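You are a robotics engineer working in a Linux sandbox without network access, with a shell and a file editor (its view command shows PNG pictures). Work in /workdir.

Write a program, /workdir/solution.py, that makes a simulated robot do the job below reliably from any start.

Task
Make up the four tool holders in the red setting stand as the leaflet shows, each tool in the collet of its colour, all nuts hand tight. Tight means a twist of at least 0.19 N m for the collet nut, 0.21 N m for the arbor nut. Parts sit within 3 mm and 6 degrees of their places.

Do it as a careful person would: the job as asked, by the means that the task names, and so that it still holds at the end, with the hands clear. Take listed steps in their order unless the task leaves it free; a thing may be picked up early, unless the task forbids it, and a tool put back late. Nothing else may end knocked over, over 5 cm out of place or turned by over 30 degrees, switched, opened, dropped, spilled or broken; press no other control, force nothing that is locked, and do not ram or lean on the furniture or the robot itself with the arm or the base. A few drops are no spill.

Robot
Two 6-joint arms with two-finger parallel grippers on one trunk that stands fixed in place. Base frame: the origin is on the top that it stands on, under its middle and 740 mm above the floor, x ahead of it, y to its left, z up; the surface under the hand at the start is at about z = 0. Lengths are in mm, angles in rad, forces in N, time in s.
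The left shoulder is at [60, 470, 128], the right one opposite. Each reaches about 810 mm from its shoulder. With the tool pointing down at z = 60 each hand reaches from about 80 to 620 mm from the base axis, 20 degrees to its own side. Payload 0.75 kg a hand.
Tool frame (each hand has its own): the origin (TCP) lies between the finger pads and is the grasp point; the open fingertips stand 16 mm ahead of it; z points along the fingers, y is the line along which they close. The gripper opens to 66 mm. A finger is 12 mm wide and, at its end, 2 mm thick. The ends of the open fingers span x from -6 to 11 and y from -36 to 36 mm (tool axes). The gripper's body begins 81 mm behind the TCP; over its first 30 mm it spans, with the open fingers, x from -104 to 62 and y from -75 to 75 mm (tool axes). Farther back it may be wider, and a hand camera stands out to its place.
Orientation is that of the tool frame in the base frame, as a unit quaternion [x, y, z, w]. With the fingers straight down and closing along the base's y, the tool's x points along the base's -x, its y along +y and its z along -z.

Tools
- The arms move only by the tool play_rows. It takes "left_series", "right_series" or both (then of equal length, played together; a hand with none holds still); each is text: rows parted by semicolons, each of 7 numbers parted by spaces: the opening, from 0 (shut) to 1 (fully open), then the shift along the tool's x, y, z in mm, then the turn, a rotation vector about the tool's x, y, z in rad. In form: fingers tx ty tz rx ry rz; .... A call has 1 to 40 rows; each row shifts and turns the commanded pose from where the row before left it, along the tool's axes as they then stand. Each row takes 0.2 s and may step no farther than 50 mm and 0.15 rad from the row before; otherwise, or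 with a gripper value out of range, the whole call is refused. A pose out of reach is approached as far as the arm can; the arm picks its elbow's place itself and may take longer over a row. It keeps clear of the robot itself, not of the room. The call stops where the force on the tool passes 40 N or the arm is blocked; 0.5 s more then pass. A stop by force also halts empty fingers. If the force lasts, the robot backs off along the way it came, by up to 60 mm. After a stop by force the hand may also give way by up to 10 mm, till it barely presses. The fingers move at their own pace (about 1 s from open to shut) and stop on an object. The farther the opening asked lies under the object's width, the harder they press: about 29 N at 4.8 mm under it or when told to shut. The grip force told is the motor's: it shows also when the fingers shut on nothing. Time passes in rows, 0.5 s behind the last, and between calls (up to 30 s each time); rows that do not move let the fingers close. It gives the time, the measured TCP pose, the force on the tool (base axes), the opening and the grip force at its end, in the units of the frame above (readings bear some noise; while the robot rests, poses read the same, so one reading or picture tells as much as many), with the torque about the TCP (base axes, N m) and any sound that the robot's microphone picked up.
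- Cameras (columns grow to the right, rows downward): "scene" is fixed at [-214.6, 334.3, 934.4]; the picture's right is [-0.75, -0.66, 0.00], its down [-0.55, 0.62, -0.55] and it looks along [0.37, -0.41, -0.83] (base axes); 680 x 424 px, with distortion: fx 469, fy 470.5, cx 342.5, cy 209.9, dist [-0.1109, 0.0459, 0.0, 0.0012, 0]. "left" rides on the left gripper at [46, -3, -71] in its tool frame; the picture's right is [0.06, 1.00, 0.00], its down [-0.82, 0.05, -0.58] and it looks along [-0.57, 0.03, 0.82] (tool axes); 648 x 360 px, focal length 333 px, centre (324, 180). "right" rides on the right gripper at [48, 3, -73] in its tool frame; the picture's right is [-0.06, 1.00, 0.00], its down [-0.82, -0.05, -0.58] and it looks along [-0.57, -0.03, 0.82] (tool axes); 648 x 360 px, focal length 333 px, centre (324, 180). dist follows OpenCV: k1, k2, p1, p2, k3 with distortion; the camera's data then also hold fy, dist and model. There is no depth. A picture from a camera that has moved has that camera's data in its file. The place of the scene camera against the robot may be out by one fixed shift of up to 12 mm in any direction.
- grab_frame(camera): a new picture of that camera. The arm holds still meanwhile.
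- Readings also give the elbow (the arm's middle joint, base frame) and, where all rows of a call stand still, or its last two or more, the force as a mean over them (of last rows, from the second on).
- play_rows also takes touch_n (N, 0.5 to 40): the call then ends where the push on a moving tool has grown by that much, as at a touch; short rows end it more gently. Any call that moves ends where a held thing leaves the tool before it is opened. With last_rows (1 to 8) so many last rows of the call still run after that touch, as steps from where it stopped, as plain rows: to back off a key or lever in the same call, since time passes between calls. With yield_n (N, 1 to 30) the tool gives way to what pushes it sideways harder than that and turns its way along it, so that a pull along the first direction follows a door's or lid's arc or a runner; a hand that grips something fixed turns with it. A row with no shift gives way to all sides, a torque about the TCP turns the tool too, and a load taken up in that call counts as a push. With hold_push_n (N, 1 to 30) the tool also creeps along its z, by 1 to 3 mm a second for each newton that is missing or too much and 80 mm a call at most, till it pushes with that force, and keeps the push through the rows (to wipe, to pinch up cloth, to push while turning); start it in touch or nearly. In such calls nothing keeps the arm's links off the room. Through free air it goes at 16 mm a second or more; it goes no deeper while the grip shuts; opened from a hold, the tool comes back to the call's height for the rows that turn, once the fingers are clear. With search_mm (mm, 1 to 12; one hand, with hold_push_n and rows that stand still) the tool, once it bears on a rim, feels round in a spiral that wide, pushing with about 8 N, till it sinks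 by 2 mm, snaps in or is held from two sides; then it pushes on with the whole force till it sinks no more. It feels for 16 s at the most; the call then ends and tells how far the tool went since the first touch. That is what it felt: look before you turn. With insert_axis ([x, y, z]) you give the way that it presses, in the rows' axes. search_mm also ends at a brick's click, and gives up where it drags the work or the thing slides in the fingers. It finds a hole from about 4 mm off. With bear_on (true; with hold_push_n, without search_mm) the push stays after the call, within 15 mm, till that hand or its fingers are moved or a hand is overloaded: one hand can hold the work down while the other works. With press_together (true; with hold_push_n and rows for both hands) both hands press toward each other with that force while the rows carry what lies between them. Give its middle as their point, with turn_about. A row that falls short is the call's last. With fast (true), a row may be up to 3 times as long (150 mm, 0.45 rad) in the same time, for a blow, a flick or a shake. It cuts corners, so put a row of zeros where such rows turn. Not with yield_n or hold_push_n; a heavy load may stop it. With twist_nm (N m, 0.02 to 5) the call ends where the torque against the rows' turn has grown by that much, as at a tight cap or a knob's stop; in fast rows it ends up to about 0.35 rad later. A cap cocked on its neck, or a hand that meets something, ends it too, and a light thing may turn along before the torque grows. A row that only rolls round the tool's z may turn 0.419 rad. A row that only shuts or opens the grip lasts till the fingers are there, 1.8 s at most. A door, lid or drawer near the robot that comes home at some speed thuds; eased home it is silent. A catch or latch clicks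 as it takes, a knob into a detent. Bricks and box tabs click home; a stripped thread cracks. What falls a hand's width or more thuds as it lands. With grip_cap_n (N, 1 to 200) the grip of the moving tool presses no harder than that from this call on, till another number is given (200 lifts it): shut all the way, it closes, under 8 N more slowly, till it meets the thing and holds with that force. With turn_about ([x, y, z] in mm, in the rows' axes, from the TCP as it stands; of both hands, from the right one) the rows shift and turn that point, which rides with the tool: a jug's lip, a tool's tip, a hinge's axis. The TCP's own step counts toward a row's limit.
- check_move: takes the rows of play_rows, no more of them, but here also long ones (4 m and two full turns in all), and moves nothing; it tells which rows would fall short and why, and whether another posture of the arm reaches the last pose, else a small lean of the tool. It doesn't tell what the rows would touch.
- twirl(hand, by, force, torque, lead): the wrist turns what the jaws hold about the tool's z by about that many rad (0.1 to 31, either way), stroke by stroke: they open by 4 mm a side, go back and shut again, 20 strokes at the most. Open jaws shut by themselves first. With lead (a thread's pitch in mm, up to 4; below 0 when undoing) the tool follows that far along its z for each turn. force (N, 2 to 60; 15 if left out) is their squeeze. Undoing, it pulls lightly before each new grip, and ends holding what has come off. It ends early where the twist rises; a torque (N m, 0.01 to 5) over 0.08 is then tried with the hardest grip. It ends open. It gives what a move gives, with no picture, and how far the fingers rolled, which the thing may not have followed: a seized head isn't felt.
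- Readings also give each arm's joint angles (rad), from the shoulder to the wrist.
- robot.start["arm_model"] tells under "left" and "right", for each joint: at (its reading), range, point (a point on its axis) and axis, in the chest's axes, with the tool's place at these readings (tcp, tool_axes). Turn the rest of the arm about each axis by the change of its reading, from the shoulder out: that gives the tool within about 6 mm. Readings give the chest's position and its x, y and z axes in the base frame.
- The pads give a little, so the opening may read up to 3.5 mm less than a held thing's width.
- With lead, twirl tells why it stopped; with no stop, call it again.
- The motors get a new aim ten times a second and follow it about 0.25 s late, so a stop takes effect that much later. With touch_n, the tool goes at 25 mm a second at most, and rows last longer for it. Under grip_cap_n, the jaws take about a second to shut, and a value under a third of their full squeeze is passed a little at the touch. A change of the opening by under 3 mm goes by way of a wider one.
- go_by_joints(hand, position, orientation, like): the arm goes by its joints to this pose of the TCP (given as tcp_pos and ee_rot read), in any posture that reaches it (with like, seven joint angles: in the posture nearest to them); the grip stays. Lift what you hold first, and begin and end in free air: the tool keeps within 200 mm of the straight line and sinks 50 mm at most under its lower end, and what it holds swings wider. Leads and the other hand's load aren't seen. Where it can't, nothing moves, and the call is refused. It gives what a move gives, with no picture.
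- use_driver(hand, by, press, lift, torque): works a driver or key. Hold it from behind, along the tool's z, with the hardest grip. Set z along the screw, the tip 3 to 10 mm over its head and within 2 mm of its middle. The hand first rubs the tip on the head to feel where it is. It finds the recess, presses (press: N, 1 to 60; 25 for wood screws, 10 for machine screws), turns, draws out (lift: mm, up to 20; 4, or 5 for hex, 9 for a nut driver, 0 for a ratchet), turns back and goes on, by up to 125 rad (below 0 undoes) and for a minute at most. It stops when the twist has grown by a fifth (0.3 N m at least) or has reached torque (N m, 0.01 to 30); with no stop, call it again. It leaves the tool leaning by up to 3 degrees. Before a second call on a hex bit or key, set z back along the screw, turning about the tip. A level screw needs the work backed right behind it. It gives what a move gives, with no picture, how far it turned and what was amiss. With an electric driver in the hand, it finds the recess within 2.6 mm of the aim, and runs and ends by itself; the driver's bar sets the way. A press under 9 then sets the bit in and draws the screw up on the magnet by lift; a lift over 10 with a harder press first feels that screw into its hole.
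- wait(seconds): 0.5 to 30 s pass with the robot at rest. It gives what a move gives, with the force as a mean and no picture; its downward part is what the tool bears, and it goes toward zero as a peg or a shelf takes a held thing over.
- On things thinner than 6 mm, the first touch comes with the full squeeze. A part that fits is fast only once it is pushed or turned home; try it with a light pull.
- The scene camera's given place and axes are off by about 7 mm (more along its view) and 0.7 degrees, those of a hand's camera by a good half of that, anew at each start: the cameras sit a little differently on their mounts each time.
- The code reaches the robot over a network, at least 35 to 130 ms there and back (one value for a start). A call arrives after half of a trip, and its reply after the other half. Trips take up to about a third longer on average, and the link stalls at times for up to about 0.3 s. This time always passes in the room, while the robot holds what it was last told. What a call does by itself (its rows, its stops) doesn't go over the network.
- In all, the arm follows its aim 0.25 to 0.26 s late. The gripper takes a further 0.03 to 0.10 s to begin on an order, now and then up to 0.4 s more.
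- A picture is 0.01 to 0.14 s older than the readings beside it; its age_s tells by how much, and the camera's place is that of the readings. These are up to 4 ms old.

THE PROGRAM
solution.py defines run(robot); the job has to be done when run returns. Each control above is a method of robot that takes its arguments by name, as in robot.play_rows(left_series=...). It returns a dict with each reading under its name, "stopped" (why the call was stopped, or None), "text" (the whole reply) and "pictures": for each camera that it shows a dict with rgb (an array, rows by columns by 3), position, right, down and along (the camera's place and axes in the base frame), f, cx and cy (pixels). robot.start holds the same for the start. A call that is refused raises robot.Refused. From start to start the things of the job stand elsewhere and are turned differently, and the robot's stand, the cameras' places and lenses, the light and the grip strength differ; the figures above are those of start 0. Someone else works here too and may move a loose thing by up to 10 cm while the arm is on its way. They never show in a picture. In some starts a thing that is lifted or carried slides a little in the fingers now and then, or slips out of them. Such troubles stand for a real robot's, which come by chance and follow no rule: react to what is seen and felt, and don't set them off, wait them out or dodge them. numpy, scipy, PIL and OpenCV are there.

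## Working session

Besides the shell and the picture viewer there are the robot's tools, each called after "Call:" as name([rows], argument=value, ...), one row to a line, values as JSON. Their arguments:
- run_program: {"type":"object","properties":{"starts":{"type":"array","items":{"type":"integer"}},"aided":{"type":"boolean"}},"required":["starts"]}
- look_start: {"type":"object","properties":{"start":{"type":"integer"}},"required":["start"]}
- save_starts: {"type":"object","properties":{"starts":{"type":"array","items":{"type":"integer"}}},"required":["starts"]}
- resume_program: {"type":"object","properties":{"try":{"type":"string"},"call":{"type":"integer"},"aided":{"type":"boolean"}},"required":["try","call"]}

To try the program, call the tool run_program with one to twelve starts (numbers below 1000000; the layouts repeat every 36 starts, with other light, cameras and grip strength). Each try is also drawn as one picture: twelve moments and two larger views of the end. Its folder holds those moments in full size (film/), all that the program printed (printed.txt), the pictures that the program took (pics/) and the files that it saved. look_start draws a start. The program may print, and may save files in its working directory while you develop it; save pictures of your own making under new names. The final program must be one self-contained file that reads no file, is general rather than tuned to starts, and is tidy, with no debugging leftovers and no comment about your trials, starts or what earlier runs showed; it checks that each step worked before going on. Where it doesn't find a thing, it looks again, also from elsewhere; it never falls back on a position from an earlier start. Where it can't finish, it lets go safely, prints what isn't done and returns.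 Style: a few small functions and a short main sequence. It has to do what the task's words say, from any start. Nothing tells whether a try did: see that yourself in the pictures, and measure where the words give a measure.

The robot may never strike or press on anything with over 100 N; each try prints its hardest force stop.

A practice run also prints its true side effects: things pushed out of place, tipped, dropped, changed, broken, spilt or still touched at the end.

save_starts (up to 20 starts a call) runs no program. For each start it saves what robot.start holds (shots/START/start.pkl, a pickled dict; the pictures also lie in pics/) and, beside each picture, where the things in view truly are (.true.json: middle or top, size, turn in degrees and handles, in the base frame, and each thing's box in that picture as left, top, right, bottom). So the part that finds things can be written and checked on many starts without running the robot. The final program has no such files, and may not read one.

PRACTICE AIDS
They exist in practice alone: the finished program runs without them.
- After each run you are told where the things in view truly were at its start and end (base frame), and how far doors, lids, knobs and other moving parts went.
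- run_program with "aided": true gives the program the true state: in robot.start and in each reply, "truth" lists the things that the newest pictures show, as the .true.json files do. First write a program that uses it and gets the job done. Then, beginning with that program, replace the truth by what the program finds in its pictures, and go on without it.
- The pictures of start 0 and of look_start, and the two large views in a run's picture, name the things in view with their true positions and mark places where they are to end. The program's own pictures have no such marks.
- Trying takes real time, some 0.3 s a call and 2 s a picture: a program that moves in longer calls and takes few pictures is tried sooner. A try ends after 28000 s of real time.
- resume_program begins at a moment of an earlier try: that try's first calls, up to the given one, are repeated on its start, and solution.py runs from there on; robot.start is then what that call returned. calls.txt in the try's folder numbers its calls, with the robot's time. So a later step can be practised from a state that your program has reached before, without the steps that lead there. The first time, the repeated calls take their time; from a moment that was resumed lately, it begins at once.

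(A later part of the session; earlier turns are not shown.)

```bash
cd /workdir && cat src/j_work.py | head -520
```

```text
# ---------------------------------------------------------------- looking closely

def measured(cell, views, thing):
    """A thing as near views show it, and the match. On a pot it may stand higher or lower than was thought."""
    stacked = any(thing in cell.column(pot.centre) for pot in cell.pots)
    doubt = doubt_of(0.03, [1.5, 1.5, 4]) if stacked else resting_doubt(thing)
    starts = [thing.at(shift(lift * UP) @ thing.pose) for lift in ((0, -4, 4, 8) if stacked else (0,))]
    seen, match = max((fitted(views, start, cell.around([thing]), doubt, NEAR_WINDOWS) for start in starts), key=lambda entry: entry[1])
    in_socket = seen.name in CUTTERS and seen.axis[Z] > 0.95
    seen.pose = shift(max(0, cell.support(seen.centre) - 0.5 - seen.underside()) * (not in_socket) * UP) @ seen.pose
    dbg("look", thing.name, "pic", [view.n for view in views], "match %.2f" % match, seen.centre - thing.centre, "at", place(seen.pose), seen.axis)
    return seen, match


def end_for_end(thing):
    """A thing turned about its mark, so that it points the other way."""
    return thing.at(thing.pose @ shift(2 * KINDS[thing.name].mark_height * UP) @ spin(X, np.pi))


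def cutter_merit(view, cutter):
    """How clearly a view shows a lying cutter's shank, band and flutes in this order, wherever along its axis."""
    side, solid, turns = unit(np.cross(cutter.axis, view.eye - cutter.mark)), cutter.solid, span(-0.9, 0.9, 0.2)[:, None]
    heights, facing = span(-15, solid.top + 15, 0.5), np.sin(turns) * side + np.cos(turns) * np.cross(side, cutter.axis)
    strip = sample(view.rgb, view.project(place(cutter.pose) + heights[:, None, None] * cutter.axis + solid.radius * facing)).astype(float)
    steps = np.interp(span(-12, 12, 0.5)[:, None] + [0, *BAND, solid.top], heights[2:-2], length(strip[4:] - strip[:-4]).mean(1))
    fluted = likeness(view.hsv(strip), solid.material[-3]).mean(1) * (np.abs(heights - 47) < 40) * np.sign(heights - 47)
    return np.log(steps + 5).sum(1).max() + 20 * fluted.mean()


def inspect(cell, arms, thing):
    """Looks at a thing from close by and notes how it stands. One that is gone is sought anew."""
    views = []
    while len(views) < 3:
        views.append(look_at(cell, arms, thing, 0.6 if thing.axis[Z] > 0.95 else 0.9, views))
        seen, match = measured(cell, views[-1:], thing)
        if match > FOUND:
            if thing.name in CUTTERS and abs(seen.axis[Z]) < 0.7:
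                dbg("merit %.2f reversed %.2f" % (cutter_merit(views[-1], seen), cutter_merit(views[-1], end_for_end(seen))))
                seen = max(seen, end_for_end(seen), key=lambda option: cutter_merit(views[-1], option))
            thing.pose = seen.pose
            trn(thing)
            return views[-1]
    trn(thing)
    cell.forget(thing, thing.centre)
    seek_missing(cell, earlier=views)
    raise Trouble("the %s was not where it had been" % thing.name)


def tell_holders_apart(cell):
    """Looks at the holders from close by: which are real, which way round they lie and which is the arbor."""
    readings = []
    for thing in cell.loose(HOLDERS):
        try:
            view = look_at(cell, cell.arms, thing, 0.9)
        except Trouble:
            continue
        cell.things.remove(thing)
        fits = {name: max((measured(cell, [view], Thing(name, KINDS[name].solid, pose)) for pose in (thing.pose, end_for_end(thing).pose)),
                          key=lambda entry: entry[1]) for name in HOLDERS}
        best, match = max(fits.values(), key=lambda entry: entry[1])
        if match > FOUND and not overlap(best, cell.things):
            cell.things.append(best)
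            readings.append((fits["arbor"][1] - fits["chuck"][1], best, fits))
    for rank, (lead, best, fits) in enumerate(sorted(readings, key=lambda entry: -entry[0])):
        cell.things.remove(best)
        name = "arbor" if rank == 0 and (lead > 0 or len(readings) == 4) else "chuck"
        cell.things.append(fits[name][0])
        dbg("holder", name, "lead %.2f" % lead, fits[name][0].centre)


def fit_load(view, arm, starts, doubt):
    """The motion of the held part, in the tool's frame, that fits a view best, and the share of its edges found."""
    fits = []
    for twist in starts:
        start = view.tool @ from_twist(twist)
        pose, _, share = fit_edges([view], [arm.held.at(start @ arm.in_hand)], [], start, doubt, NEAR_WINDOWS)
        fits.append((inverse(view.tool) @ pose, share - 0.03 * length(twist * [2, 1, 2, 0.1, 0.1, 0.1])))
    return max(fits, key=lambda entry: entry[1])


def look_at_load(arm):
    """Measures how the part sits in the hand, where it may have swung or slid. Returns the view."""
    if not arm.holds():
        raise Trouble("the %s has slipped out" % arm.held.name)
    view, name, none = arm.look(), arm.held.name, [0]
    swings = span(-0.3, 0.3, 0.1) if name in HOLDERS else (0, -0.15, 0.15) if name in COLLETS else none
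    doubt = doubt_of([0.01, 0.08 if len(swings) > 1 else 0.005, 0.01], [2, 0.5, 2])
    motion, share = fit_load(view, arm, grid(none, swings, none, none, none, none), doubt)
    if share < 0.42 and name not in CUTTERS:
        swings, slides = span(-1.2, 1.2, 0.12) if name in HOLDERS else span(-0.45, 0.45, 0.15), (-6, 0, 6)
        wider = fit_load(view, arm, grid(none, swings, none, slides, none, slides), doubt_of([0.05, 0.08, 0.05], [3, 0.5, 3]))
        dbg("wider %.2f -> %.2f" % (share, wider[1]))
        motion, share = wider if wider[1] > share + (0.05 if name in HOLDERS else 0.2) else (motion, share)
    dbg("load", name, "pic", view.n, "share %.2f gap %.1f" % (share, arm.gap), to_twist(motion) * [57, 57, 57, 1, 1, 1])
    if share > 0.25:
        arm.in_hand = motion @ arm.in_hand
    elif name in HOLDERS:
        raise Trouble("the %s does not show in the hand" % name)
    dbg("believed", arm.load.centre, "tilt %.1f" % np.degrees(np.arccos(arm.load.axis[Z])))
    trn(arm.load)
    return view


def sighted(view, where, load):
    """The pose of a place as this view has it; that takes out what is left of the arm's errors."""
    pose, _, share = fit_edges([view], where.column, [load], where.pose, doubt_of(0.002, [2, 2, 1]), (10, 6, 3, 2))
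    dbg("target share %.2f" % share, place(pose) - place(where.pose))
    return pose if share > 0.2 else where.pose


# ---------------------------------------------------------------- taking and giving

def close_to(arm):
    return lambda joints: 2 * length(joints - arm.joints)


def centred(held):
    """The pose of a part in the hand once the flat pads have closed on its sides or on its ends."""
    endwise = abs(held.axis[Y]) > 0.7
    axis = unit(held.axis * ([0, 1, 0] if endwise else [1, 0, 1]))
    return pointing(held.centre * [1, 0, 1], axis) @ shift(-held.solid.middle * UP)


def approach(cell, thing, plan, earlier=()):
    """Brings the open fingers around a part, with a last look from above it. Returns the tool's pose there."""
    arm, planned = plan.arm, thing.at(thing.pose)
    arm.opening = OPEN
    view = cell.look_from(arm, arm.solve(plan.hover))
    if thing.name not in CUTTERS and view.shows(view.project(thing.mark)) and measured(cell, [view], thing)[1] < ABSENT:
        earlier, view = (), inspect(cell, [arm], thing)
        if length(thing.centre - planned.centre) > 6:
            raise Trouble("the %s has moved" % thing.name)
        cell.move(arm, arm.solve(plan.hover))
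    thing.pose = measured(cell, [*earlier, view], thing)[0].pose
    tool = thing.pose @ inverse(planned.pose) @ plan.tool
    arm.opening = plan.opening
    settle(arm, shift(min(30, thing.top() - thing.underside() + 5) * UP) @ tool, 2.0)
    if settle(arm, tool, 1.5, step=8) > 4:
        raise Trouble("the fingers do not get around the %s" % thing.name)
    return tool


def close_on(arm, thing, grip):
    arm.grip = grip
    arm.set_opening(0)
    dbg("gripped", thing.name, arm.side, "h %.0f tilt %.0f gap %.1f" % (grip.height, np.degrees(grip.tilt), arm.gap))
    if not arm.holds():
        raise Trouble("the fingers missed the %s" % thing.name)


def pick(cell, thing, plan, view):
    arm = plan.arm
    tool = approach(cell, thing, plan, [view] if view.arm is arm else [])
    try:
        close_on(arm, thing, plan.grip)
    except Trouble:
        cell.forget(thing, thing.centre)
        raise
    cell.vain_tries.clear()
    arm.take(thing, centred(thing.at(inverse(arm.tool) @ thing.pose)))
    for hole in cell.column(thing.foot):
        if hole in cell.sockets and thing.name in CUTTERS:
            hole.solid, hole.pose[:2, 3] = socket(thing.solid.radius), arm.load.foot[:2]
    thing.pose = None
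    glide(arm, tool @ inverse(plan.tool) @ plan.hover, 10)
    look_at_load(arm)


def shove(cell, thing):
    """Pushes a part that cannot be taken where it lies, with the shut fingers. It is then sought anew."""
    _, plan, push = min(shoves(cell, thing), key=lambda option: option[0], default=(None, None, None))
    if plan is None:
        cell.forget(thing, thing.centre)
        raise Trouble("there is no way to take the %s" % thing.name)
    dbg("SHOVE", thing.name, plan.arm.side, "cost %.1f" % plan.cost, place(push), "tool", place(plan.tool), plan.tool[:3, Z])
    cell.move(plan.arm, plan.arm.solve(plan.hover))
    plan.arm.set_opening(0)
    cell.forget(thing, place(push) + thing.centre)
    if settle(plan.arm, plan.tool, 2.0, step=8) < 8:
        glide(plan.arm, push @ plan.tool, 5, free=False)
        glide(plan.arm, shift(-10 * unit(place(push))) @ push @ plan.tool, 5)
    lift_to(plan.arm, plan.hover[Z, 3], 10)
    trn(thing)


def giving_stance(arm, where, prefer):
    plan = stance(arm, arm.grip, where, arm.in_hand, prefer)
    if plan is None:
        raise Trouble("the %s cannot be given as it is held" % arm.held.name)
    return plan


def carry(cell, arm, where):
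    """Takes the held part over a place and sights on that. Returns the stance for giving it there."""
    wound_back = arm.held.name in NUTS and where.column
    plan = giving_stance(arm, where, lambda joints: 3 * np.abs(joints[:, 5] + 2.3) if wound_back else 0.1 * np.abs(joints[:, 5]))
    for _ in range(4):
        cell.move(arm, arm.solve(plan.hover), 0.6 if arm.held.name in HOLDERS else 0.9)
        before = arm.in_hand
        view = look_at_load(arm)
        plan = giving_stance(arm, where, close_to(arm))
        if before[:3, Z] @ arm.in_hand[:3, Z] > 0.998:
            break
    if where.column:
        plan.move_by(sighted(view, where, arm.load) @ inverse(where.pose))
    return plan


def slide_in(arm, plan, where):
    """Lowers the held part step by step. Where it is held up, it feels for its hole. Tells whether it got down."""
    def miss():
        return place(arm.load.pose) - place(plan.tool @ arm.in_hand)

    down = 8 if arm.held.name in COLLETS + CUTTERS else 4.5
    for _ in range(10):
        level = miss()[Z] - 10 if miss()[Z] > 13 else 0
        glide(arm, plan.raised(level), 5, free=False)
        dbg("slid to %.0f" % level, miss())
        if miss()[Z] > max(level + 4.5, down) and where.column:
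            arm.play([arm.row()] * 3, hold_push_n=6, search_mm=4, insert_axis=(-arm.in_hand[:3, Z]).tolist())
            dbg("felt in", miss())
            level = level if miss()[Z] > down else 0
        if miss()[Z] > max(level + 4.5, down) or miss()[Z] < -8 or length(miss()[:2]) > (7 if level else 13):
            return False
        if level == 0:
            return True
    return False


def lower_holder(arm, plan, where, foot):
    """Lowers a holder's taper into a pot. A holder that meets the rim swings in the fingers, so that is checked on the way."""
    before = arm.in_hand
    if settle(arm, plan.raised(where.mouth - 15), 2.0, foot, 6) > 6:
        return False
    look_at_load(arm)
    plan.move_by(plan.tool @ before @ inverse(plan.tool @ arm.in_hand))
    return before[:3, Z] @ arm.in_hand[:3, Z] > np.cos(0.1) and settle(arm, plan.tool, 1.5, step=8) < 5


def lower(arm, plan, where):
    """Takes the held part from above its place down into it. Tells whether it got there."""
    name, foot = arm.held.name, arm.held.at(arm.in_hand).foot
    if settle(arm, plan.raised(where.mouth + 4), 2.0 if name in HOLDERS else 0.9, foot) > 4:
        return False
    if name in HOLDERS and where.column:
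        return lower_holder(arm, plan, where, foot)
    if name == "collet nut" and where.column:
        settle(arm, plan.raised(10), 0.9, foot, 10)
    return slide_in(arm, plan, where)


def let_go(arm, plan, where):
    thing = arm.held
    arm.release(plan.opening + 2 * max(0, length((place(arm.tool) - place(plan.tool))[:2]) - 3))
    arm.take(None, None)
    dbg("let go", place(arm.tool) - place(plan.tool))
    drop = LET_GO[thing.name] - SEATED[thing.name] - KEY_HEIGHT * (thing.name in HOLDERS)
    thing.pose = shift(-drop * bool(where.column) * UP) @ where.pose


def lift_to(arm, height, step=15.0, free=True):
    """Moves the tool straight up toward a height, as far as the arm reaches."""
    poses = shift(np.linspace(0, height - arm.tool[Z, 3], 20)[:, None] * UP) @ arm.tool
    glide(arm, poses[max(np.flatnonzero(~np.isnan(arm.solve(poses)[:, 0])), default=0)], step, free)


def deliver(cell, arm, where):
    """Puts the held part in a place. A nut is screwed on there."""
    for _ in range(3):
        plan = carry(cell, arm, where)
        if lower(arm, plan, where):
            break
        dbg("not in", place(inverse(where.pose) @ arm.load.pose))
        trn(arm.load)
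        lift_to(arm, plan.hover[Z, 3], 8, False)
    else:
        raise Trouble("the %s does not go in" % arm.held.name)
    dbg("put at", place(inverse(where.pose) @ arm.load.pose))
    trn(arm.load)
    if arm.held.name in NUTS and where.column:
        nut = arm.held
        nut.pose = plan.tool @ arm.in_hand
        arm.take(None, None)
        screw_on(arm, nut)
        lift_to(arm, plan.hover[Z, 3])
    else:
        let_go(arm, plan, where)
        glide(arm, plan.raised(25))
        arm.opening = OPEN
        glide(arm, plan.hover)


# ---------------------------------------------------------------- turning

NUT_PITCH, WRIST_END = 1.5, 2.8
# Twist read at the wrist (N m), with about 0.1 of its own friction: the aim, and the least that counts as tight.
TWIST_AIM, TWIST_LEAST = 0.45, 0.33


def centre_on(arm, nut):
    heading = spin(Z, np.arctan2(arm.tool[Y, X], arm.tool[X, X]))
    if settle(arm, shift(place(nut.pose) + GRIPS[nut.name][0].height * UP) @ heading @ spin(X, np.pi)) > 4:
        raise Trouble("the fingers do not get around the %s" % nut.name)


def regrip(arm, nut, way):
    """Winds the open hand back and closes it on a nut, with the wrist's axis on the nut's."""
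    if length((place(arm.tool) - place(nut.pose))[:2]) > 4:
        centre_on(arm, nut)
    arm.roll(-way * WRIST_END - arm.reading[5])
    centre_on(arm, nut)
    close_on(arm, nut, GRIPS[nut.name][0])


def stroke(arm, nut, way, twist):
    """Turns a nut on (way 1) or off (way -1) as far as the wrist goes, and lets go. Tells whether the twist stopped it."""
    if arm.opening > 0:
        regrip(arm, nut, way)
    glide(arm, shift(-(1 + 2.5 * way) * UP) @ arm.tool, free=False)
    before = arm.reading[5]
    stopped = arm.roll(way * WRIST_END - before, 0.2, twist_nm=twist)
    nut.wound = max(nut.wound + (arm.reading[5] - before) / (2 * np.pi), 0)
    dbg("stroke, wound %.2f" % nut.wound, stopped, place(arm.tool) - place(nut.pose), "gap", arm.gap)
    nut.pose[Z, 3] = max(LET_GO[nut.name] - NUT_PITCH * nut.wound, SEATED[nut.name])
    arm.release(arm.grip.width + 14)
    dbg("  released", place(arm.tool) - place(nut.pose))
    trn(nut)
    return stopped


def tighten(arm, nut):
    """Turns a nut on in small steps, which never run back, and lets go. Tells whether it bore enough twist."""
    regrip(arm, nut, 1)
    twists = [0.0]
    while len(twists) < 16 and twists[-1] < TWIST_AIM:
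        arm.roll(0.04, 0.025)
        twists.append(-arm.torque @ arm.told[:3, Z])
    dbg("tighten", np.array(twists), "gap", arm.gap)
    arm.release(arm.grip.width + 14)
    trn(nut)
    return max(twists) > TWIST_LEAST


def screw_on(arm, nut):
    for _ in range(14):
        if stroke(arm, nut, 1, 0.25) and tighten(arm, nut):
            nut.turned = True
            return
    raise Trouble("the %s does not get tight" % nut.name)


def screw_off(arm, nut):
    """Turns a nut back till it lies loose on the end of its thread."""
    for _ in range(int(nut.wound * np.pi / WRIST_END) + 2):
        stroke(arm, nut, -1, 2.0)
    nut.wound = 0.0


def turn_onto_keys(arm, holder):
    """Turns a holder in its pot, bearing down lightly, till the pot's keys drop into its slots."""
    close_on(arm, holder, GRIPS[holder.name][0])
    roll = arm.row(np.array([0, 0, -0.14 * np.sign(arm.joints[5]), 0, 0, 0]))
    arm.play([arm.row()] * 3 + [roll] * 25, twist_nm=0.25, hold_push_n=4)
    arm.release(OPEN)
    dbg("keyed, released", place(arm.tool) - place(holder.pose))
    holder.pose, holder.turned = shift((SEATED[holder.name] - place(holder.pose)[Z]) * UP) @ holder.pose, True


def turn(cell, thing, action):
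    """Brings the handier arm's fingers around an upright part, with the wrist wound up, and lets it turn the part."""
    where = Place(cell, thing, thing.pose, 45)
    plans = [stance(arm, GRIPS[thing.name][0], where, prefer=lambda joints: 20 * (np.abs(joints[:, 5]) < 0.9)) for arm in cell.arms]
    if not any(plans):
        raise Trouble("no arm can turn the %s" % thing.name)
    plan = min(filter(None, plans), key=lambda plan: plan.cost + effort(plan.arm, plan.arm.solve(plan.hover)))
    approach(cell, thing, plan)
    action(plan.arm, thing)
    lift_to(plan.arm, plan.hover[Z, 3])


# ---------------------------------------------------------------- the job

def rise(arm, height):
    try:
        glide(arm, arm.tool_at(raised(arm, arm.joints, height)), 10, free=False)
    except Trouble:
        arm.play([arm.row(np.r_[0, 0, 0, 10 * arm.tool[Z, :3]])] * 3)
        arm.forget_command()


def set_down(cell, arm):
    """Puts the held part wherever it can wait."""
    places = [Place(cell, arm.held, pose, 45) for pose in resting_poses(cell, arm.held)]
    options = [(plan.cost, where) for where in places if (plan := stance(arm, arm.grip, where, arm.in_hand))]
    if not options:
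        raise Trouble("there is no place for the %s" % arm.held.name)
    deliver(cell, arm, min(options, key=lambda option: option[0])[1])


def lay_down(cell, arm):
    """Lowers the held part onto a free spot of the table, however it hangs in the fingers."""
    spots = np.array(table_spots(cell, arm.held, 6)).reshape(-1, 1, 1, 3)
    tools = (shift(spots + 150 * UP) @ spin(Z, circle(12))[:, None] @ spin(Y, np.pi + np.array([0, -0.6, -1.1]))).reshape(-1, 4, 4)
    joints = arm.solve(tools, 0.1)
    cost = 5 * np.maximum((tools @ arm.in_hand)[:, Z, Z] * (arm.held.name in HOLDERS + CUTTERS), 0) + effort(arm, joints) / 3
    cost += 0 * arm.solve(shift(-130 * UP) @ tools)[:, 0] + 10 * (arm_clearance(arm, cell.heights(), np.nan_to_num(joints), OPEN) < 25)
    if np.isfinite(cost).any():
        cell.move(arm, joints[np.nanargmin(cost)], 0.6)
    descend(arm)


def recover(cell, arm):
    """Frees a hand after a mishap and lifts it clear."""
    arm.play([arm.row()] * 2)
    for way_down in (set_down, lay_down):
        if arm.held is not None and arm.holds():
            try:
                rise(arm, 50)
                way_down(cell, arm)
            except Trouble as trouble:
                dbg("TROUBLE in recover", trouble)
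                print("Putting down:", trouble)
    if arm.held is not None:
        cell.forget(arm.held, arm.load.centre)
    arm.release(max(arm.opening, arm.gap + 12))
    arm.take(None, None)
    rise(arm, 50)


def best_move(cell, name, pot):
    """The loose part of a kind that gets to a pot most easily, with the plan for its next move."""
    plans = [(plan_move(cell, thing, pot), thing) for thing in cell.loose([name])]
    return min(plans, key=lambda entry: entry[0][0], default=((np.inf, None, None), None))


def move_on(cell, name, pot):
    """Moves a part into its pot, or to a place from which it can get there."""
    seek_missing(cell, name)
    (_, take, _), thing = best_move(cell, name, pot)
    if thing is None:
        raise Trouble("the %s is not to be found" % name)
    view = inspect(cell, cell.arms if take is None else [take.arm], thing)
    cost, take, where = plan_move(cell, thing, pot)
    cell.vain_tries.append(thing.centre)
    if take is None or cell.tries_at(thing) % 4 == 0 and not cell.column(thing.foot, [thing]):
        return shove(cell, thing)
    dbg("PLAN", name, "cost %.1f take %.1f" % (cost, take.cost), "from", thing.centre, "to", place(where.pose), where.pose[:3, Z])
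    if thing.wound:
        return turn(cell, thing, screw_off)
    thing.turned = False
    pick(cell, thing, take, view)
    deliver(cell, take.arm, where)


def seated(cell, thing, pot):
    """Turns a part home where that is needed, and checks by a look that it sits in its place."""
    if thing.name in HOLDERS + NUTS and not thing.turned:
        turn(cell, thing, turn_onto_keys if thing.name in HOLDERS else screw_on)
    inspect(cell, cell.arms, thing)
    seat = pot.pose @ shift(SEATED[thing.name] * UP)
    dbg("SEAT", thing.name, place(thing.pose) - place(seat), "tilt %.1f" % np.degrees(np.arccos(thing.axis[Z])))
    jammed = thing.name in NUTS and NUT_PITCH * thing.wound < LET_GO[thing.name] - SEATED[thing.name] - 3.5
    if length(place(thing.pose) - place(seat)) < 4 and thing.axis[Z] > np.cos(0.1) and not jammed:
        thing.pose, thing.fitted = seat, True
    return thing.fitted


def free_hands(cell):
    for arm in cell.arms:
        if not cell.parked(arm) or arm.held is not None:
            recover(cell, arm)


def persist(cell, tries, step, *arguments):
    """Repeats a step till it reports success. After a mishap the hands are freed first."""
    for _ in range(tries):
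        try:
            if step(cell, *arguments):
                return True
        except Trouble as trouble:
            dbg("TROUBLE", trouble)
            print("Starting over:", trouble)
            free_hands(cell)
    return False


def prepare(cell):
    """Calibrates the arms and finds the fixtures and the parts."""
    cell.things = []
    views = [view for arm in cell.arms for view in calibrate(cell, arm)]
    survey(cell, views)
    checkpoint(cell, "survey")
    tell_holders_apart(cell)
    seek_missing(cell, earlier=views)
    return True


def advance(cell, name, pot):
    """Takes a part of a kind one move nearer to its place on a pot. Tells whether one sits there now."""
    if any(seated(cell, thing, pot) for thing in cell.column(pot.centre) if thing.name == name):
        return True
    move_on(cell, name, pot)
    return False


def hardship(cell, name, number):
    """How awkward it is to take the next part for a pot; below some level all are alike."""
    take = best_move(cell, name, cell.pots[number])[0][1]
    return np.inf if take is None else max(take.cost, 8)


def assemble(cell, to_do):
    """Fits the parts in the leaflet's order, as far as it can. Of the holders, those that lie free go first."""
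    while to_do:
        holders = [job for job in to_do if job[0] in HOLDERS]
        name, number = min(holders, key=lambda job: hardship(cell, *job)) if len(holders) > 1 else to_do[0]
        if not persist(cell, 25, advance, name, cell.pots[number]):
            return
        to_do.remove((name, number))
        dbg("DONE", name, number)
```

```bash
cd /workdir && sed -n 520,560p src/j_work.py && cat src/h_parts.py src/i_plan.py
```

```text
        dbg("DONE", name, number)


def withdraw(cell):
    for arm in cell.arms:
        cell.park(arm)
    return True


# Each part with the number of its pot, T4 being the first.
LEAFLET = [("arbor", 3), ("chuck", 2), ("chuck", 1), ("chuck", 0),
           ("yellow collet", 0), ("blue collet", 1), ("green collet", 2),
           ("drill", 0), ("reamer", 1), ("end mill", 2),
           ("collet nut", 0), ("collet nut", 1), ("collet nut", 2),
           ("spacer", 3), ("brush", 3), ("washer", 3), ("arbor nut", 3)]


def run(robot):
    cell, to_do = Cell(robot), list(LEAFLET)
    if persist(cell, 3, prepare):
        assemble(cell, to_do)
    persist(cell, 3, withdraw)
    if to_do:
        print("Not done:", ", ".join(f"{name} at T{number + 4}" for name, number in to_do))
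    else:
        print("All four holders are made up.")
# ---------------------------------------------------------------- finding the parts

# Slopes at which short parts, cutters and holders are sought: as laid out, as fallen, and in any way.
LAID_OUT = [90], [90], [0]
FALLEN = [90, 0, -90], [90, 0, 14, -14], [0, 14, -14]
ANY_WAY = span(-90, 90, 30), span(-30, 90, 10), span(-90, 90, 15)
# Pixels within which edges are sought, step by step.
FAR_WINDOWS, NEAR_WINDOWS, FINE_WINDOWS = (5, 3.5, 2.5, 2), (10, 7, 5, 3, 2), (4, 3, 2, 2)
# Matches below which a part counts as absent, above which it counts as found, and above which there is no doubt.
ABSENT, FOUND, CERTAIN = 0.07, 0.2, 0.35


def rough_match(view, image, kind, points, axes):
    """How well a view's image of grain and mark fits parts with their marks at the points and with these axes."""
    toward = unit(view.eye - points)
    aspect = np.round(np.arccos(np.clip((toward * axes).sum(1), -1, 1)) / np.pi * (len(kind.signs) - 1)).astype(int)
    side = unit(np.cross(axes, toward))
    frames = (np.stack([np.cross(side, axes), side, axes], 1) @ view.pose[:3, :3]).astype(np.float32)
    origins = ((points - view.eye) @ view.pose[:3, :3])[:, None].astype(np.float32)
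    seen = np.concatenate([kind.edge_points[aspect], kind.face_points[aspect]], 1) @ frames + origins
    flat = seen[..., :2] / np.maximum(seen[..., 2:], 5)
    values = sample(image, flat * view.arm.lens.focal + view.arm.lens.centre.astype(np.float32))
    tangents = kind.tangents[aspect] @ frames
    count = tangents.shape[1]
    u, v = np.moveaxis(tangents[..., :2] - flat[:, :count] * tangents[..., 2:], -1, 0)
    edges = (((v * v - u * u) * values[:, :count, 0] - 2 * u * v * values[:, :count, 1]) / (u * u + v * v + 0.01)).mean(1)
    return edges + 0.4 * (values[:, count:, 2] * kind.signs[aspect]).sum(1)


def attitudes(kind, slopes):
    """Ways in which a part may rest: the axes for each slope (degrees), with the height of the mark over the support."""
    slopes = slopes[2 if kind.name in HOLDERS else 1 if kind.name in CUTTERS else 0]
    for slope in np.radians([slope for slope in slopes if slope >= 0 or kind.name not in EITHER_WAY_UP]):
        headings = circle(int(44.5 * np.cos(slope)) + 1)
        axes = np.c_[np.cos(slope) * np.cos(headings), np.cos(slope) * np.sin(headings), np.sin(slope) + 0 * headings]
        yield axes, np.max((kind.solid.start - [0, kind.mark_height]) @ [np.cos(slope), -np.sin(slope)])


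def view_worth(view, heights, points):
    """How good a view is for each point: near, from above and unhidden."""
    offset = view.eye - points
    worth = np.minimum(offset[:, Z] / length(offset), 0.85) ** 2 / np.maximum(length(offset), 150) * (offset[:, Z] > 0.4 * length(offset))
    worth *= view.shows(view.project(points[:, None] + 14 * grid([-1, 1], [-1, 1], [0]))).all(1)
    worth[worth > 0] *= ~heights.hides(view.eye, points[worth > 0] + 12 * UP)
    return worth


def likely_points(cell, views, marks, height, spreading, near):
    """Points at a height over the table or the board near which the views show a mark; near a point also over the stand."""
    points = []
    for support in (0, BOARD_TOP) if near is None else (0, POT.bottom, BOARD_TOP, POT.top):
        mark, weight = consensus(views, marks, height + support)
        likely = cv2.dilate(mark * (weight > 0.01), np.ones((2 * int(spreading / PLAN_CELL) + 1,) * 2)) > 0.3
        likely[1::2], likely[:, 1::2] = False, False
        level = plan_points(likely, height + support)
        points.append(level[cell.on_board(level) == (support > 0)] if near is None else level[length((level - near)[:, :2]) < 50])
    return np.vstack(points)


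def scored(views, images, kind, heights, points, axes):
    """For each point of a kind's mark a row: how well the best of the axes fits, the point and that axis."""
    points = points[(heights.top(points) < points[:, Z]) & (np.abs(points[:, :2] - TABLE_MIDDLE) < TABLE_REACH).all(1)]
    worth = np.array([view_worth(view, heights, points) for view in views])
    worth *= worth >= np.sort(worth, axis=0)[-min(4, len(views))]
    scores = np.zeros((len(points), len(axes)))
    for view, image, own in zip(views, images, worth / (worth.sum(0) + 1e-3)):
        shown = np.flatnonzero(own)
        for part in np.array_split(shown, len(shown) * len(axes) // 4000 + 1) if len(shown) else []:
            score = rough_match(view, image, kind, np.repeat(points[part], len(axes), 0), np.tile(axes, (len(part), 1)))
            scores[part] += own[part, None] * score.reshape(len(part), -1)
    return np.c_[scores.max(1), points, axes[scores.argmax(1)]]


def guesses(cell, views, kind, heights, slopes, near):
    """Yields poses that may be those of a kind's parts, the likeliest first."""
    images, options = [np.dstack([view.grain, view.softened(view.mask(kind.mark))]) for view in views], []
    for axes, height in attitudes(kind, slopes):
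        spreading = 0.7 * kind.solid.radius * (abs(axes[0, Z]) > 0.6)
        points = likely_points(cell, views, [image[..., 2] for image in images], height, spreading, near)
        options.append(scored(views, images, kind, heights, points, axes))
    for berth in cell.berths(kind.name):
        points = berth + grid(span(-6, 6, 2), span(-6, 6, 2), [kind.mark_height])
        options.append(scored(views, images, kind, heights, points, UP[None]))
    options = np.vstack(options)
    while np.any(options[:, 0] > 0.1):
        _, point, axis = np.split(options[options[:, 0].argmax()], [1, 4])
        yield pointing(point, axis) @ shift(-kind.mark_height * UP)
        options = options[(length(options[:, 1:4] - point) > 15) | (options[:, 4:] @ axis < 0.9)]


def colour_fit(views, thing, others):
    """How well the views show the thing's materials where they should be (0 to 1)."""
    fits, materials = [np.zeros(0)], [np.zeros(0)]
    for view in views:
        pixels = view.project(thing.skin()[::len(thing.solid.skin) // 700 + 1])
        pixels = pixels[view.shows(pixels)]
        _, which, _, material = first_hits([thing] + others, view.eye, view.rays(pixels))
        telling = (which == 0) & (material > NAMES.index("steel"))
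        if telling.any():
            fits.append(likeness(view.hsv(sample(view.rgb, pixels[telling][None]))[0], material[telling]))
            materials.append(material[telling])
    fits, materials = np.concatenate(fits), np.concatenate(materials)
    share = 85 if thing.name in CUTTERS else 45
    shown = [fits[materials == material] for material in np.unique(materials)]
    return min([np.percentile(own, share) for own in shown if len(own) >= 8], default=0.5)


def alignment(view, pixels, across):
    """How well the view's grain runs along edges that are expected at some pixels (up to 1)."""
    (u, v), grain = unit(across).T, sample(view.grain, pixels)
    return (u * u - v * v) * grain[..., 0] + 2 * u * v * grain[..., 1]


def nudged(views, thing, others):
    """A lying thing, shifted and turned a little so that its outline, not the gleams on it, will be fitted."""
    steps = grid(span(-9, 9, 1.5), span(-9, 9, 1.5), [0], span(-0.125, 0.125, 0.025))
    motions = shift(thing.centre + steps[:, :3]) @ spin(Z, steps[:, 3]) @ shift(-thing.centre)
    votes = [np.zeros((len(motions), 1))]
    for view in views:
        points, across, _ = (found[::2] for found in visible_edges(view, [thing], others))
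        votes += [alignment(view, view.project(carried(motions, points)), across)] if len(points) else []
    return thing.at(motions[np.argmax(np.hstack(votes).mean(1) - 0.003 * length(steps * [1, 1, 1, 50]))] @ thing.pose)


def moved_onto(views, thing, others, doubt, windows):
    middle = shift(thing.solid.middle * UP)
    return thing.at(fit_edges(views, [thing], others, thing.pose @ middle, doubt, windows)[0] @ inverse(middle))


def evidence(view, thing, others):
    """How well a view shows a thing's edges (0 to 1). Unless it is slim, each direction counts, so one long edge will not do."""
    points, across, materials = visible_edges(view, [thing], others)
    if len(points) < 10:
        return 0.01
    pixels, along = view.project(points), view.project(thing.centre + thing.axis) - view.project(thing.centre)
    off, sure = find_edges(view, pixels, across, materials, 2)
    votes = (sure * (np.abs(off) < 1.2) + alignment(view, pixels[None], across)[0]) / 2
    if thing.name in CUTTERS:
        return max(0.01, 0.7 * votes.mean())
    direction = np.round((np.arctan2(*across.T) - np.arctan2(*along)) / (np.pi / 4)).astype(int) % 4
    counts = np.bincount(direction, minlength=4)
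    return gmean(np.maximum(np.bincount(direction, votes, 4) / (counts + 2), 0) + 0.01, weights=np.clip(counts, [15, 0, 15, 0], 15))


def fitted(views, thing, others, doubt, windows):
    """The thing moved onto its edges, and how well it then matches the views (0 to 1). These may disagree a little."""
    if abs(thing.axis[Z]) < 0.95:
        thing, windows = nudged(views, thing, others), FINE_WINDOWS
    thing = moved_onto(views, thing, others, doubt, windows)
    each = [evidence(view, moved_onto([view], thing, others, doubt_of(0.03, 1.5), (4, 2)) if len(views) > 1 else thing, others) for view in views]
    return thing, gmean(each or [0.01]) * min(1.0, colour_fit(views, thing, others) / 0.7)


def resting_doubt(thing):
    """How far off a first guess at a resting thing may be."""
    if abs(thing.axis[Z]) > 0.995:
        return doubt_of(0.05 if thing.name in CUTTERS else 0.01, [4, 4, 1])
    return doubt_of([0.1, 0.1, 0.01], [3, 4, 4])


def best_views(views, heights, thing, count=3):
    worth = np.array([view_worth(view, heights, thing.centre[None])[0] for view in views])
    return [views[k] for k in np.argsort(-worth)[:count] if worth[k] > 0]


def polished(views, thing, others):
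    """The best fit of a thing, from starts that slope a little differently."""
    about = unit(np.cross(UP, thing.axis))
    starts = [thing.at(from_twist(np.r_[slope * about, thing.mark]) @ shift(-thing.mark) @ thing.pose) for slope in span(-0.24, 0.24, 0.12)]
    return max((fitted(views, start, others, resting_doubt(start), FAR_WINDOWS) for start in starts), key=lambda entry: entry[1])


def candidates(cell, views, kind, slopes, near=None):
    """What may be parts of a kind in the views, apart from the known things: pairs of thing and match."""
    heights, taken, found = cell.heights(), cell.around(), []
    for pose in guesses(cell, views, kind, heights, slopes, near):
        thing = Thing(kind.name, kind.solid, pose)
        if not overlap(thing, taken):
            found.append(fitted(best_views(views, heights, thing), thing, taken, resting_doubt(thing), FAR_WINDOWS))
            taken += [found[-1][0]] if found[-1][1] > CERTAIN and near is None else []
        if len(found) > (9 if kind.name in HOLDERS or near is not None else kind.count + 2):
            break
    found.sort(key=lambda entry: -entry[1])
    if near is not None:
        found += [polished(views, thing, taken) for thing, match in found[:3] if ABSENT < match < CERTAIN]
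    return sorted(found, key=lambda entry: -entry[1])


def recognise(cell, views, names, slopes, near=None):
    """Adds the missing parts of these kinds that the views show to the known things."""
    found = [entry for name in names if cell.missing(name) for entry in candidates(cell, views, KINDS[name], slopes, near)]
    for thing, match in sorted(found, key=lambda entry: -entry[1]):
        if match > FOUND + 0.03 * min(cell.tries_at(thing), 3) and cell.missing(thing.name) and not overlap(thing, cell.around()):
            cell.things.append(thing)
            dbg("found", thing.name, "%.2f" % match, thing.centre, thing.axis)


def survey(cell, views):
    """Looks over the table and notes the fixtures and the parts on it."""
    heights = cell.heights()
    worth = (heights.top(TABLE_POINTS) < TABLE_POINTS[:, Z]).astype(float)
    for view in views:
        view.update()
        worth[well_seen(view.arm, (view.reading + view.arm.offsets)[None], TABLE_POINTS)[0] & ~heights.hides(view.eye, TABLE_POINTS)] *= 0.15
    for arm in cell.arms[::-1]:
        views += sweep(cell, arm, TABLE_POINTS, worth, 14)
    note_fixtures(cell, views)
    recognise(cell, views, KINDS, LAID_OUT)


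def note_fixtures(cell, views):
    leaflet, cell.board, rack = find_leaflet(views), find_board(views), find_rack(views)
    if leaflet is None or cell.board is None:
        raise Trouble("the leaflet or the board is not to be seen")
    cell.slabs = [leaflet, slab(cell.board, -BOARD_SIZE / 2, BOARD_SIZE / 2, BOARD_TOP), slab(cell.stand, (-54, -180), (39, 180), POT.bottom)]
    cell.sockets = [Thing("socket", socket(6), cell.board @ shift(point)) for point in TOOL_HOLES]
    if rack is not None:
        cell.slabs.append(slab(rack, (-81, -81), (81, 81), RACK_POT.bottom))
        cell.rack_pots = [Thing("rack", RACK_POT, rack @ shift(point * RACK_PITCH)) for point in grid([-0.5, 0.5], [-0.5, 0.5], [0])]
    cell.surveyed = True


def forget_gone(cell, views):
    """Forgets the loose parts that near views should show but do not. Cutters show too faintly for that."""
    for thing in cell.loose(set(KINDS) - set(CUTTERS)):
        near = [view for view in views if length(view.eye - thing.centre) < 330]
        near = best_views(near, cell.heights([thing]), thing) if near else []
        if near and fitted(near, thing, cell.around([thing]), resting_doubt(thing), NEAR_WINDOWS)[1] < ABSENT:
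            dbg("gone", thing.name, thing.centre)
            cell.forget(thing, thing.centre)


def follow_up(cell, views, name, least, tried):
    """Takes a closer look at what resembles a missing part in the views, unless it was tried before."""
    forget_gone(cell, views[-3:])
    for thing, match in candidates(cell, views, KINDS[name], FALLEN)[:4]:
        if cell.missing(name) and match >= least and all(length((thing.mark - point)[:2]) > 30 for point in tried):
            dbg("follow up", name, "%.2f" % match, thing.mark)
            tried.append(thing.mark)
            with suppress(Trouble):
                close = [look_at(cell, cell.arms, thing, 0.8)]
                close.append(look_at(cell, cell.arms, thing, 1.0, close))
< truncated lines 269-278 >
...ius in (130, 280, 1500):
        points, views = TABLE_POINTS[length((TABLE_POINTS - last)[:, :2]) < radius], []
        worth = (cell.heights().top(points) < points[:, Z] + 30).astype(float)
        for arm in sorted(cell.arms, key=lambda arm: length(place(arm.base) - last)):
            for view in sweep(cell, arm, points, worth, 0.08 * len(points) ** 0.7, 400) if cell.missing(name) else ():
                views.append(view)
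                follow_up(cell, [view], name, 2 * ABSENT, tried)
                if not cell.missing(name):
                    return
        if views and cell.missing(name):
            follow_up(cell, views, name, ABSENT / 2, tried)


def seek_missing(cell, needed=None, earlier=()):
    """Searches once for each kind of part that is missing, and up to three times for the one that is needed now."""
    for name in list(KINDS) * 2:
        while cell.missing(name) and cell.searches[name] < (3 if name == needed and not cell.loose([name]) else 1):
            cell.searches[name] += 1
            dbg("SEARCH", name)
            search(cell, name, earlier)


# ---------------------------------------------------------------- planning a move

class Grip:
    """A way to hold a part: at a height of its axis, with the tool tilted from that axis and drawn back by some depth."""

    def __init__(self, height, width, tilt, depth, cost, about=Y):
        self.height, self.width, self.tilt, self.cost = height, width, tilt, cost
        self.in_hand = shift([1.2, 0, depth]) @ spin(about, np.pi + tilt) @ shift(-height * UP)


def grips(height, width, tilts, depths=(0,), cost=0.0):
    """Grips with the tool tilted either way; those with the camera beneath the hand see less and cost more."""
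    return [Grip(height, width, np.radians(side * tilt), depth, cost + min(tilt, 90) / 30 + depth / 4 + 3 * (30 < side * tilt < 90))
            for tilt in tilts for side in ((1, -1) if tilt else (1,)) for depth in depths]


SLIGHT, STEEP, ACROSS = (0, 12, 24), (40, 50, 60, 70, 80, 90), (60, 75, 90, 105, 120, 135)
SLANT, OVER = (35, 45, 55), (125, 135, 145)   # these set a fallen part upright, a quarter turn at a time
HOLDER_GRIPS = (grips(10, 45, STEEP, (0, 8)) + grips(10, 45, (105, 120, 135), (0, 8))
                + grips(-16, 28, ACROSS, (0, 8), 4) + grips(-34, 23, ACROSS, (0, 8), 8))
COLLET_GRIPS = (grips(31, 25, SLIGHT + (36, 48)) + grips(26, 25, (45, 60, 75, 90), (8,), 2)
                + grips(26, 25, (35, 45), (11,), 3) + grips(16, 23, (105,) + OVER, (11,), 4)
                + [Grip(17, 34, tilt, 10, 6, about=X) for tilt in (-np.pi / 2, np.pi / 2)])   # from end to end


def cutter_grips(height, width):
    """Grips on a standing cutter, and those with the very fingertips for one that lies."""
    return (grips(height, width, SLIGHT + (36, 48, 60)) + grips(62, width, (75, 90), (17.5 - width / 2,))
            + grips(62, width, (60, 105), (20 - width / 2,), 2))


def ring_grips(height, width, side_height, side_depth):
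    """Grips on a ring that lies flat, and those for one on its side."""
    return grips(height, width, SLIGHT) + grips(side_height, width, SLANT, (side_depth,), 4) + grips(side_height - 3, width, (75, 100), (8,), 4)


GRIPS = {
    "chuck": grips(44, 32, SLIGHT) + HOLDER_GRIPS + grips(36, 32, ACROSS, (0, 8), 4),
    "arbor": grips(31.5, 35, SLIGHT, (11,), -2.5) + HOLDER_GRIPS + grips(48, 16, ACROSS, (0, 8), 8),
    **dict.fromkeys(COLLETS, COLLET_GRIPS),
    "drill": cutter_grips(74, 8), "reamer": cutter_grips(76, 10), "end mill": cutter_grips(68, 12),
    "collet nut": ring_grips(20, 42, 14, 8) + grips(8, 42, OVER, (8,), 4),
    "spacer": ring_grips(19, 30, 11, 10), "brush": ring_grips(19, 55, 10, 11),
    "washer": ring_grips(18.5, 36, 7.5, 14), "arbor nut": ring_grips(20, 30, 10, 11),
}


class Place:
    """A pose at which a part is taken or let go, with what it goes into or onto there and the room around."""

    def __init__(self, cell, thing, pose, least_rise):
        there = thing.at(pose)
        self.pose, self.name, self.foot = pose, thing.name, there.foot
        self.column = cell.column(place(pose), [thing]) if pose[Z, Z] > 0.95 else []
        self.mouth = max([other.top() - there.underside() for other in self.column], default=0.0)
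        self.rise = max(least_rise, self.mouth + 12 + KEY_HEIGHT * (thing.name in HOLDERS))
        self.heights = cell.heights([thing, *self.column], floor=1 + cell.support(there.centre))


class Stance:
    """How an arm stands to take or give a part: the tool there and above, the opening, and a cost for the risk."""

    def __init__(self, arm, grip, tool, hover, opening, cost):
        self.arm, self.grip, self.tool, self.hover, self.opening, self.cost = arm, grip, tool, hover, opening, cost

    def move_by(self, motion):
        self.tool, self.hover = motion @ self.tool, motion @ self.hover

    def raised(self, height):
        """The tool on its way down from above, when it is still so high."""
        share = min(1.0, height / (self.hover[Z, 3] - self.tool[Z, 3]))
        return self.tool @ from_twist(share * to_twist(inverse(self.tool) @ self.hover))


def hovers(arm, tools, where, margin):
    """Tool poses above the given ones and their joints. Where the arm's reach ends, they lean a little about the part's foot."""
    poses = shift(where.rise * UP) @ tools
    joints = arm.solve(poses, margin)
    across = np.cross(unit((where.foot - place(arm.base)) * [1, 1, 0]), UP)
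    for lean in (0.1, 0.2) if where.name not in CUTTERS else ():
        short = np.isnan(joints[:, 0])
        poses[short] = from_twist(np.r_[lean * across, where.foot + where.rise * UP]) @ shift(-where.foot) @ tools[short]
        joints[short] = arm.solve(poses[short], margin)
    return poses, joints


def awkwardness(arm, joints):
    """A cost for postures near earlier mishaps or near the arm's own foot."""
    joints = np.nan_to_num(joints)
    return arm.shunned(joints) + np.interp(foot_gap(arm, joints), [-6, 2, 8, 20], [99, 8, 2, 0])


def body_risk(arm, heights, joints):
    return np.interp(heights.clearance(body_points(arm, joints)), [0, 2.5, 5, 10, 15, 25], [99, 9, 4, 1.5, 0.5, 0])


def finger_risk(heights, tools, opening):
    return np.interp(heights.clearance(carried(tools, finger_points(opening))), [-2.5, 0, 2.5, 5, 10], [99, 7, 3, 1, 0])


def stance(arm, grip, where, in_hand=None, prefer=lambda joints: 0.1 * np.abs(joints[:, 5])):
    """The best way round a part's axis to hold it at a place, or None."""
    tools = where.pose @ spin(Z, circle(48)) @ inverse(grip.in_hand if in_hand is None else in_hand)
    margin = 0.1 if in_hand is None else 0.03
    joints = arm.solve(tools, margin)
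    reached = ~np.isnan(joints[:, 0]) & (np.abs(tools[:, Z, Y]) < 0.45) & (tools[:, Z, Z] < 0.1)
    if not reached.any():
        return None
    tools, joints = tools[reached], joints[reached]
    above, above_joints = hovers(arm, tools, where, 0.7 * margin)
    cost = grip.cost + 6 * np.abs(tools[:, Z, Y]) + 0.3 * np.abs(joints[:, 3]) + prefer(joints) + 10 * length(above[:, :3, Z] - tools[:, :3, Z])
    cost += WEIGHTS.get(where.name, 0.5) * np.maximum(length((place(tools) - place(arm.base))[:, :2]) - 540, 0) / 90
    cost += awkwardness(arm, joints) + awkwardness(arm, above_joints) + body_risk(arm, where.heights, joints)
    cost += np.where(np.abs(above_joints - joints).max(1) < 0.8, 0, 99)
    openings = np.minimum(grip.width + np.array([16, 7]), OPEN)
    costs = cost + [finger_risk(where.heights, tools, opening) for opening in openings] + [[0], [1.5]]
    wide, best = np.unravel_index(costs.argmin(), costs.shape)
    return Stance(arm, grip, tools[best], above[best], openings[wide], costs.min()) if costs.min() < 99 else None


def stances(where, ways):
    """The stances at a place for ways of holding, these being pairs of arm and grip."""
    return {way: found for way in ways if (found := stance(*way, where))}


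def cheapest(first, second):
    """The cost and the way of holding that serve two places best."""
    return min([(first[way].cost + second[way].cost, way) for way in first if way in second], key=lambda entry: entry[0], default=(np.inf, None))


def table_spots(cell, thing, count):
    """Roomy spots on the table that lie well apart, those between the arms first."""
    spots = grid(span(120, 420, 10), span(-560, 560, 10), [0])
    heights = cell.heights([thing])
    room = cv2.distanceTransform((heights.layers[..., 0] < 1).astype(np.uint8), cv2.DIST_L2, 3)[heights.cells(spots)] * heights.CELL
    needed = 70 if thing.name in HOLDERS + CUTTERS else thing.solid.radius + 22
    farthest = np.max([length(spots - place(arm.base)) for arm in cell.arms], axis=0)
    worth, chosen = np.where(room > 0.7 * needed, 6 * np.minimum(room, needed + 10) - farthest, -np.inf), []
    while len(chosen) < count and np.isfinite(worth.max()):
        chosen.append(spots[worth.argmax()])
        worth[length(spots - chosen[-1]) < needed] = -np.inf
    return chosen


def resting_poses(cell, thing):
    """Poses in which a part can wait for another grip or for the other arm."""
    spots = table_spots(cell, thing, 5)
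    if thing.name in CUTTERS:
        holes = [other for other in cell.things if other.fitted and other.name in COLLETS] + cell.sockets
        poses = [hole.pose for hole in holes
                 if hole.solid.start[0, 0] > thing.solid.radius and not any(part.name in CUTTERS for part in cell.column(hole.centre))]
    elif thing.name in HOLDERS:
        poses = [pot.pose @ shift(LET_GO[thing.name] * UP) for pot in cell.pots if cell.column(pot.centre) == [pot]]
    else:
        poses = list(map(shift, spots))
    if thing.name in HOLDERS or thing.pose is not None and thing.axis[Z] < 0.7:
        for spot in spots[:4]:
            poses += list(shift(spot + thing.solid.radius * UP) @ spin(Z, circle(8)) @ spin(Y, np.pi / 2) @ shift(-thing.solid.middle * UP))
    return poses


def stopovers(cell, thing, ways):
    """Yields the places at which a part can wait, each with the stances there."""
    for pose in resting_poses(cell, thing):
        rest = Place(cell, thing, pose, 45)
        if rest.column or rest.heights.clearance(thing.at(pose).skin()[None] + 2 * UP)[0] >= 10:
            yield rest, stances(rest, [way for way in ways if fit_for_pot(thing, way[1]) or not rest.column])


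def likeliest(cell, *found):
    """Of the stances at some places, the ways of holding that are easiest for each arm."""
    return list(dict.fromkeys(way for there in found for arm in cell.arms
                              for way in sorted([way for way in there if way[0] is arm], key=lambda way: there[way].cost)[:6]))


def plan_move(cell, thing, pot):
    """The next move of a part toward its pot: the cost of the whole way, the stance to take it, and where it goes."""
    ways = ways_to_hold(cell, thing)
    goal = Place(cell, thing, pot.pose @ shift(LET_GO[thing.name] * UP), 25)
    takes = stances(Place(cell, thing, thing.pose, 55), ways)
    gives = stances(goal, [way for way in ways if fit_for_pot(thing, way[1])])
    stages = [(goal, gives, 0.0)]   # each with the cost from there on
    if takes and cheapest(takes, gives)[0] > 12:
        rests = list(stopovers(cell, thing, likeliest(cell, takes, gives) if thing.name in HOLDERS else ways))
        for _ in range(2):
            stages[1:] = [(rest, there, 3 + min(cheapest(there, later)[0] + cost for _, later, cost in stages)) for rest, there in rests]
    plans = []
    for where, there, onward in stages:
        cost, way = cheapest(takes, there)
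        plans.append((cost + min(onward, cell.chance.uniform(70, 90) - 20 * where.pose[Z, Z]), takes.get(way), where))
    return min(plans, key=lambda plan: plan[0])


def pushing_tools(thing, way, support):
    """Poses of the shut hand, leaning in many ways, with the fingertips just behind the middle or the rear end of a thing."""
    skin, side = thing.skin() - thing.centre, np.cross(UP, way)
    rear = -np.sign(way @ thing.axis) * (thing.solid.top - thing.solid.middle) * (side @ thing.axis)
    backs = np.array([(skin @ way)[np.abs(skin @ side - aside) < 8].min() * way + aside * side for aside in (0, rear)])
    end, gap, bearing, lean, roll = grid([0, 1], [6, 14], circle(8), [0.1, 0.4, 0.7, 1.0], circle(8)).T
    tips = thing.centre + backs[end.astype(int)] - gap[:, None] * way + (support - thing.centre[Z]) / 2 * UP
    return shift(tips) @ spin(Z, bearing) @ spin(Y, np.pi - lean) @ spin(Z, roll) @ shift(-16 * UP)


def shoves(cell, thing):
    """Yields ways to push a part to where it is easier to take: the cost, the stance behind it, and the push."""
    support, distance, offset = cell.support(thing.centre), 40 + thing.solid.bound / 1.5, thing.centre[:2] - TABLE_MIDDLE
    before, after = (cell.heights(without, floor=support + 1) for without in ([], [thing]))
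    fixtures = cell.heights(cell.loose(KINDS), floor=support + 1)
    for way in spin(Z, circle(16) + cell.chance.uniform(0, 0.4))[:, :3, X]:
        room = fixtures.clearance(carried(shift(span(15, distance, 10)[:, None] * way + 3 * UP), thing.skin()[::10]))
        outward = np.any(np.abs(offset + distance * way[:2]) > np.maximum(TABLE_REACH - [50, 90], np.abs(offset) + 1))
        if outward or room.min() < 0:
            continue
        tools, push = pushing_tools(thing, way, support), shift(distance * way)
        for arm in cell.arms:
            start, end, above = (arm.solve(motion @ tools, 0.05) for motion in (np.eye(4), push, shift(55 * UP)))
            reached = (np.abs(np.c_[end - start, above - start]) < 0.8).all(1)
            if reached.any():
                poses, start, end, above = tools[reached], start[reached], end[reached], above[reached]
                cost = sum(awkwardness(arm, joints) + body_risk(arm, before, joints) for joints in (start, end, above))
                cost += finger_risk(before, poses, 0) + sum(finger_risk(after, shift(part * distance * way) @ poses, 0) for part in (0.3, 0.6, 1))
                cost += 3 * (1 + poses[:, Z, Z]) + 0.3 * np.abs(start[:, 3])
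                if cost.min() < 35:
                    takes = stances(Place(cell, thing, push @ thing.pose, 55), ways_to_hold(cell, thing))
                    then = min([take.cost for take in takes.values()], default=60 - length(place(push @ thing.pose) - place(arm.base)) / 10)
                    tool = poses[cost.argmin()]
                    yield (cost.min() + then - 4 * abs(way @ thing.axis) - room[-1] / 4,
                           Stance(arm, None, tool, shift(55 * UP) @ tool, 0.0, cost.min()), push)


def ways_to_hold(cell, thing):
    return [(arm, grip) for arm in cell.arms for grip in GRIPS[thing.name]]


def fit_for_pot(thing, grip):
    """Whether a grip leaves free the end of the part that goes in first."""
    most_tilt = 0 if thing.name in NUTS else 1 if thing.name in EITHER_WAY_UP else np.pi
    return grip.height > 0 and abs(grip.tilt) <= most_tilt
```

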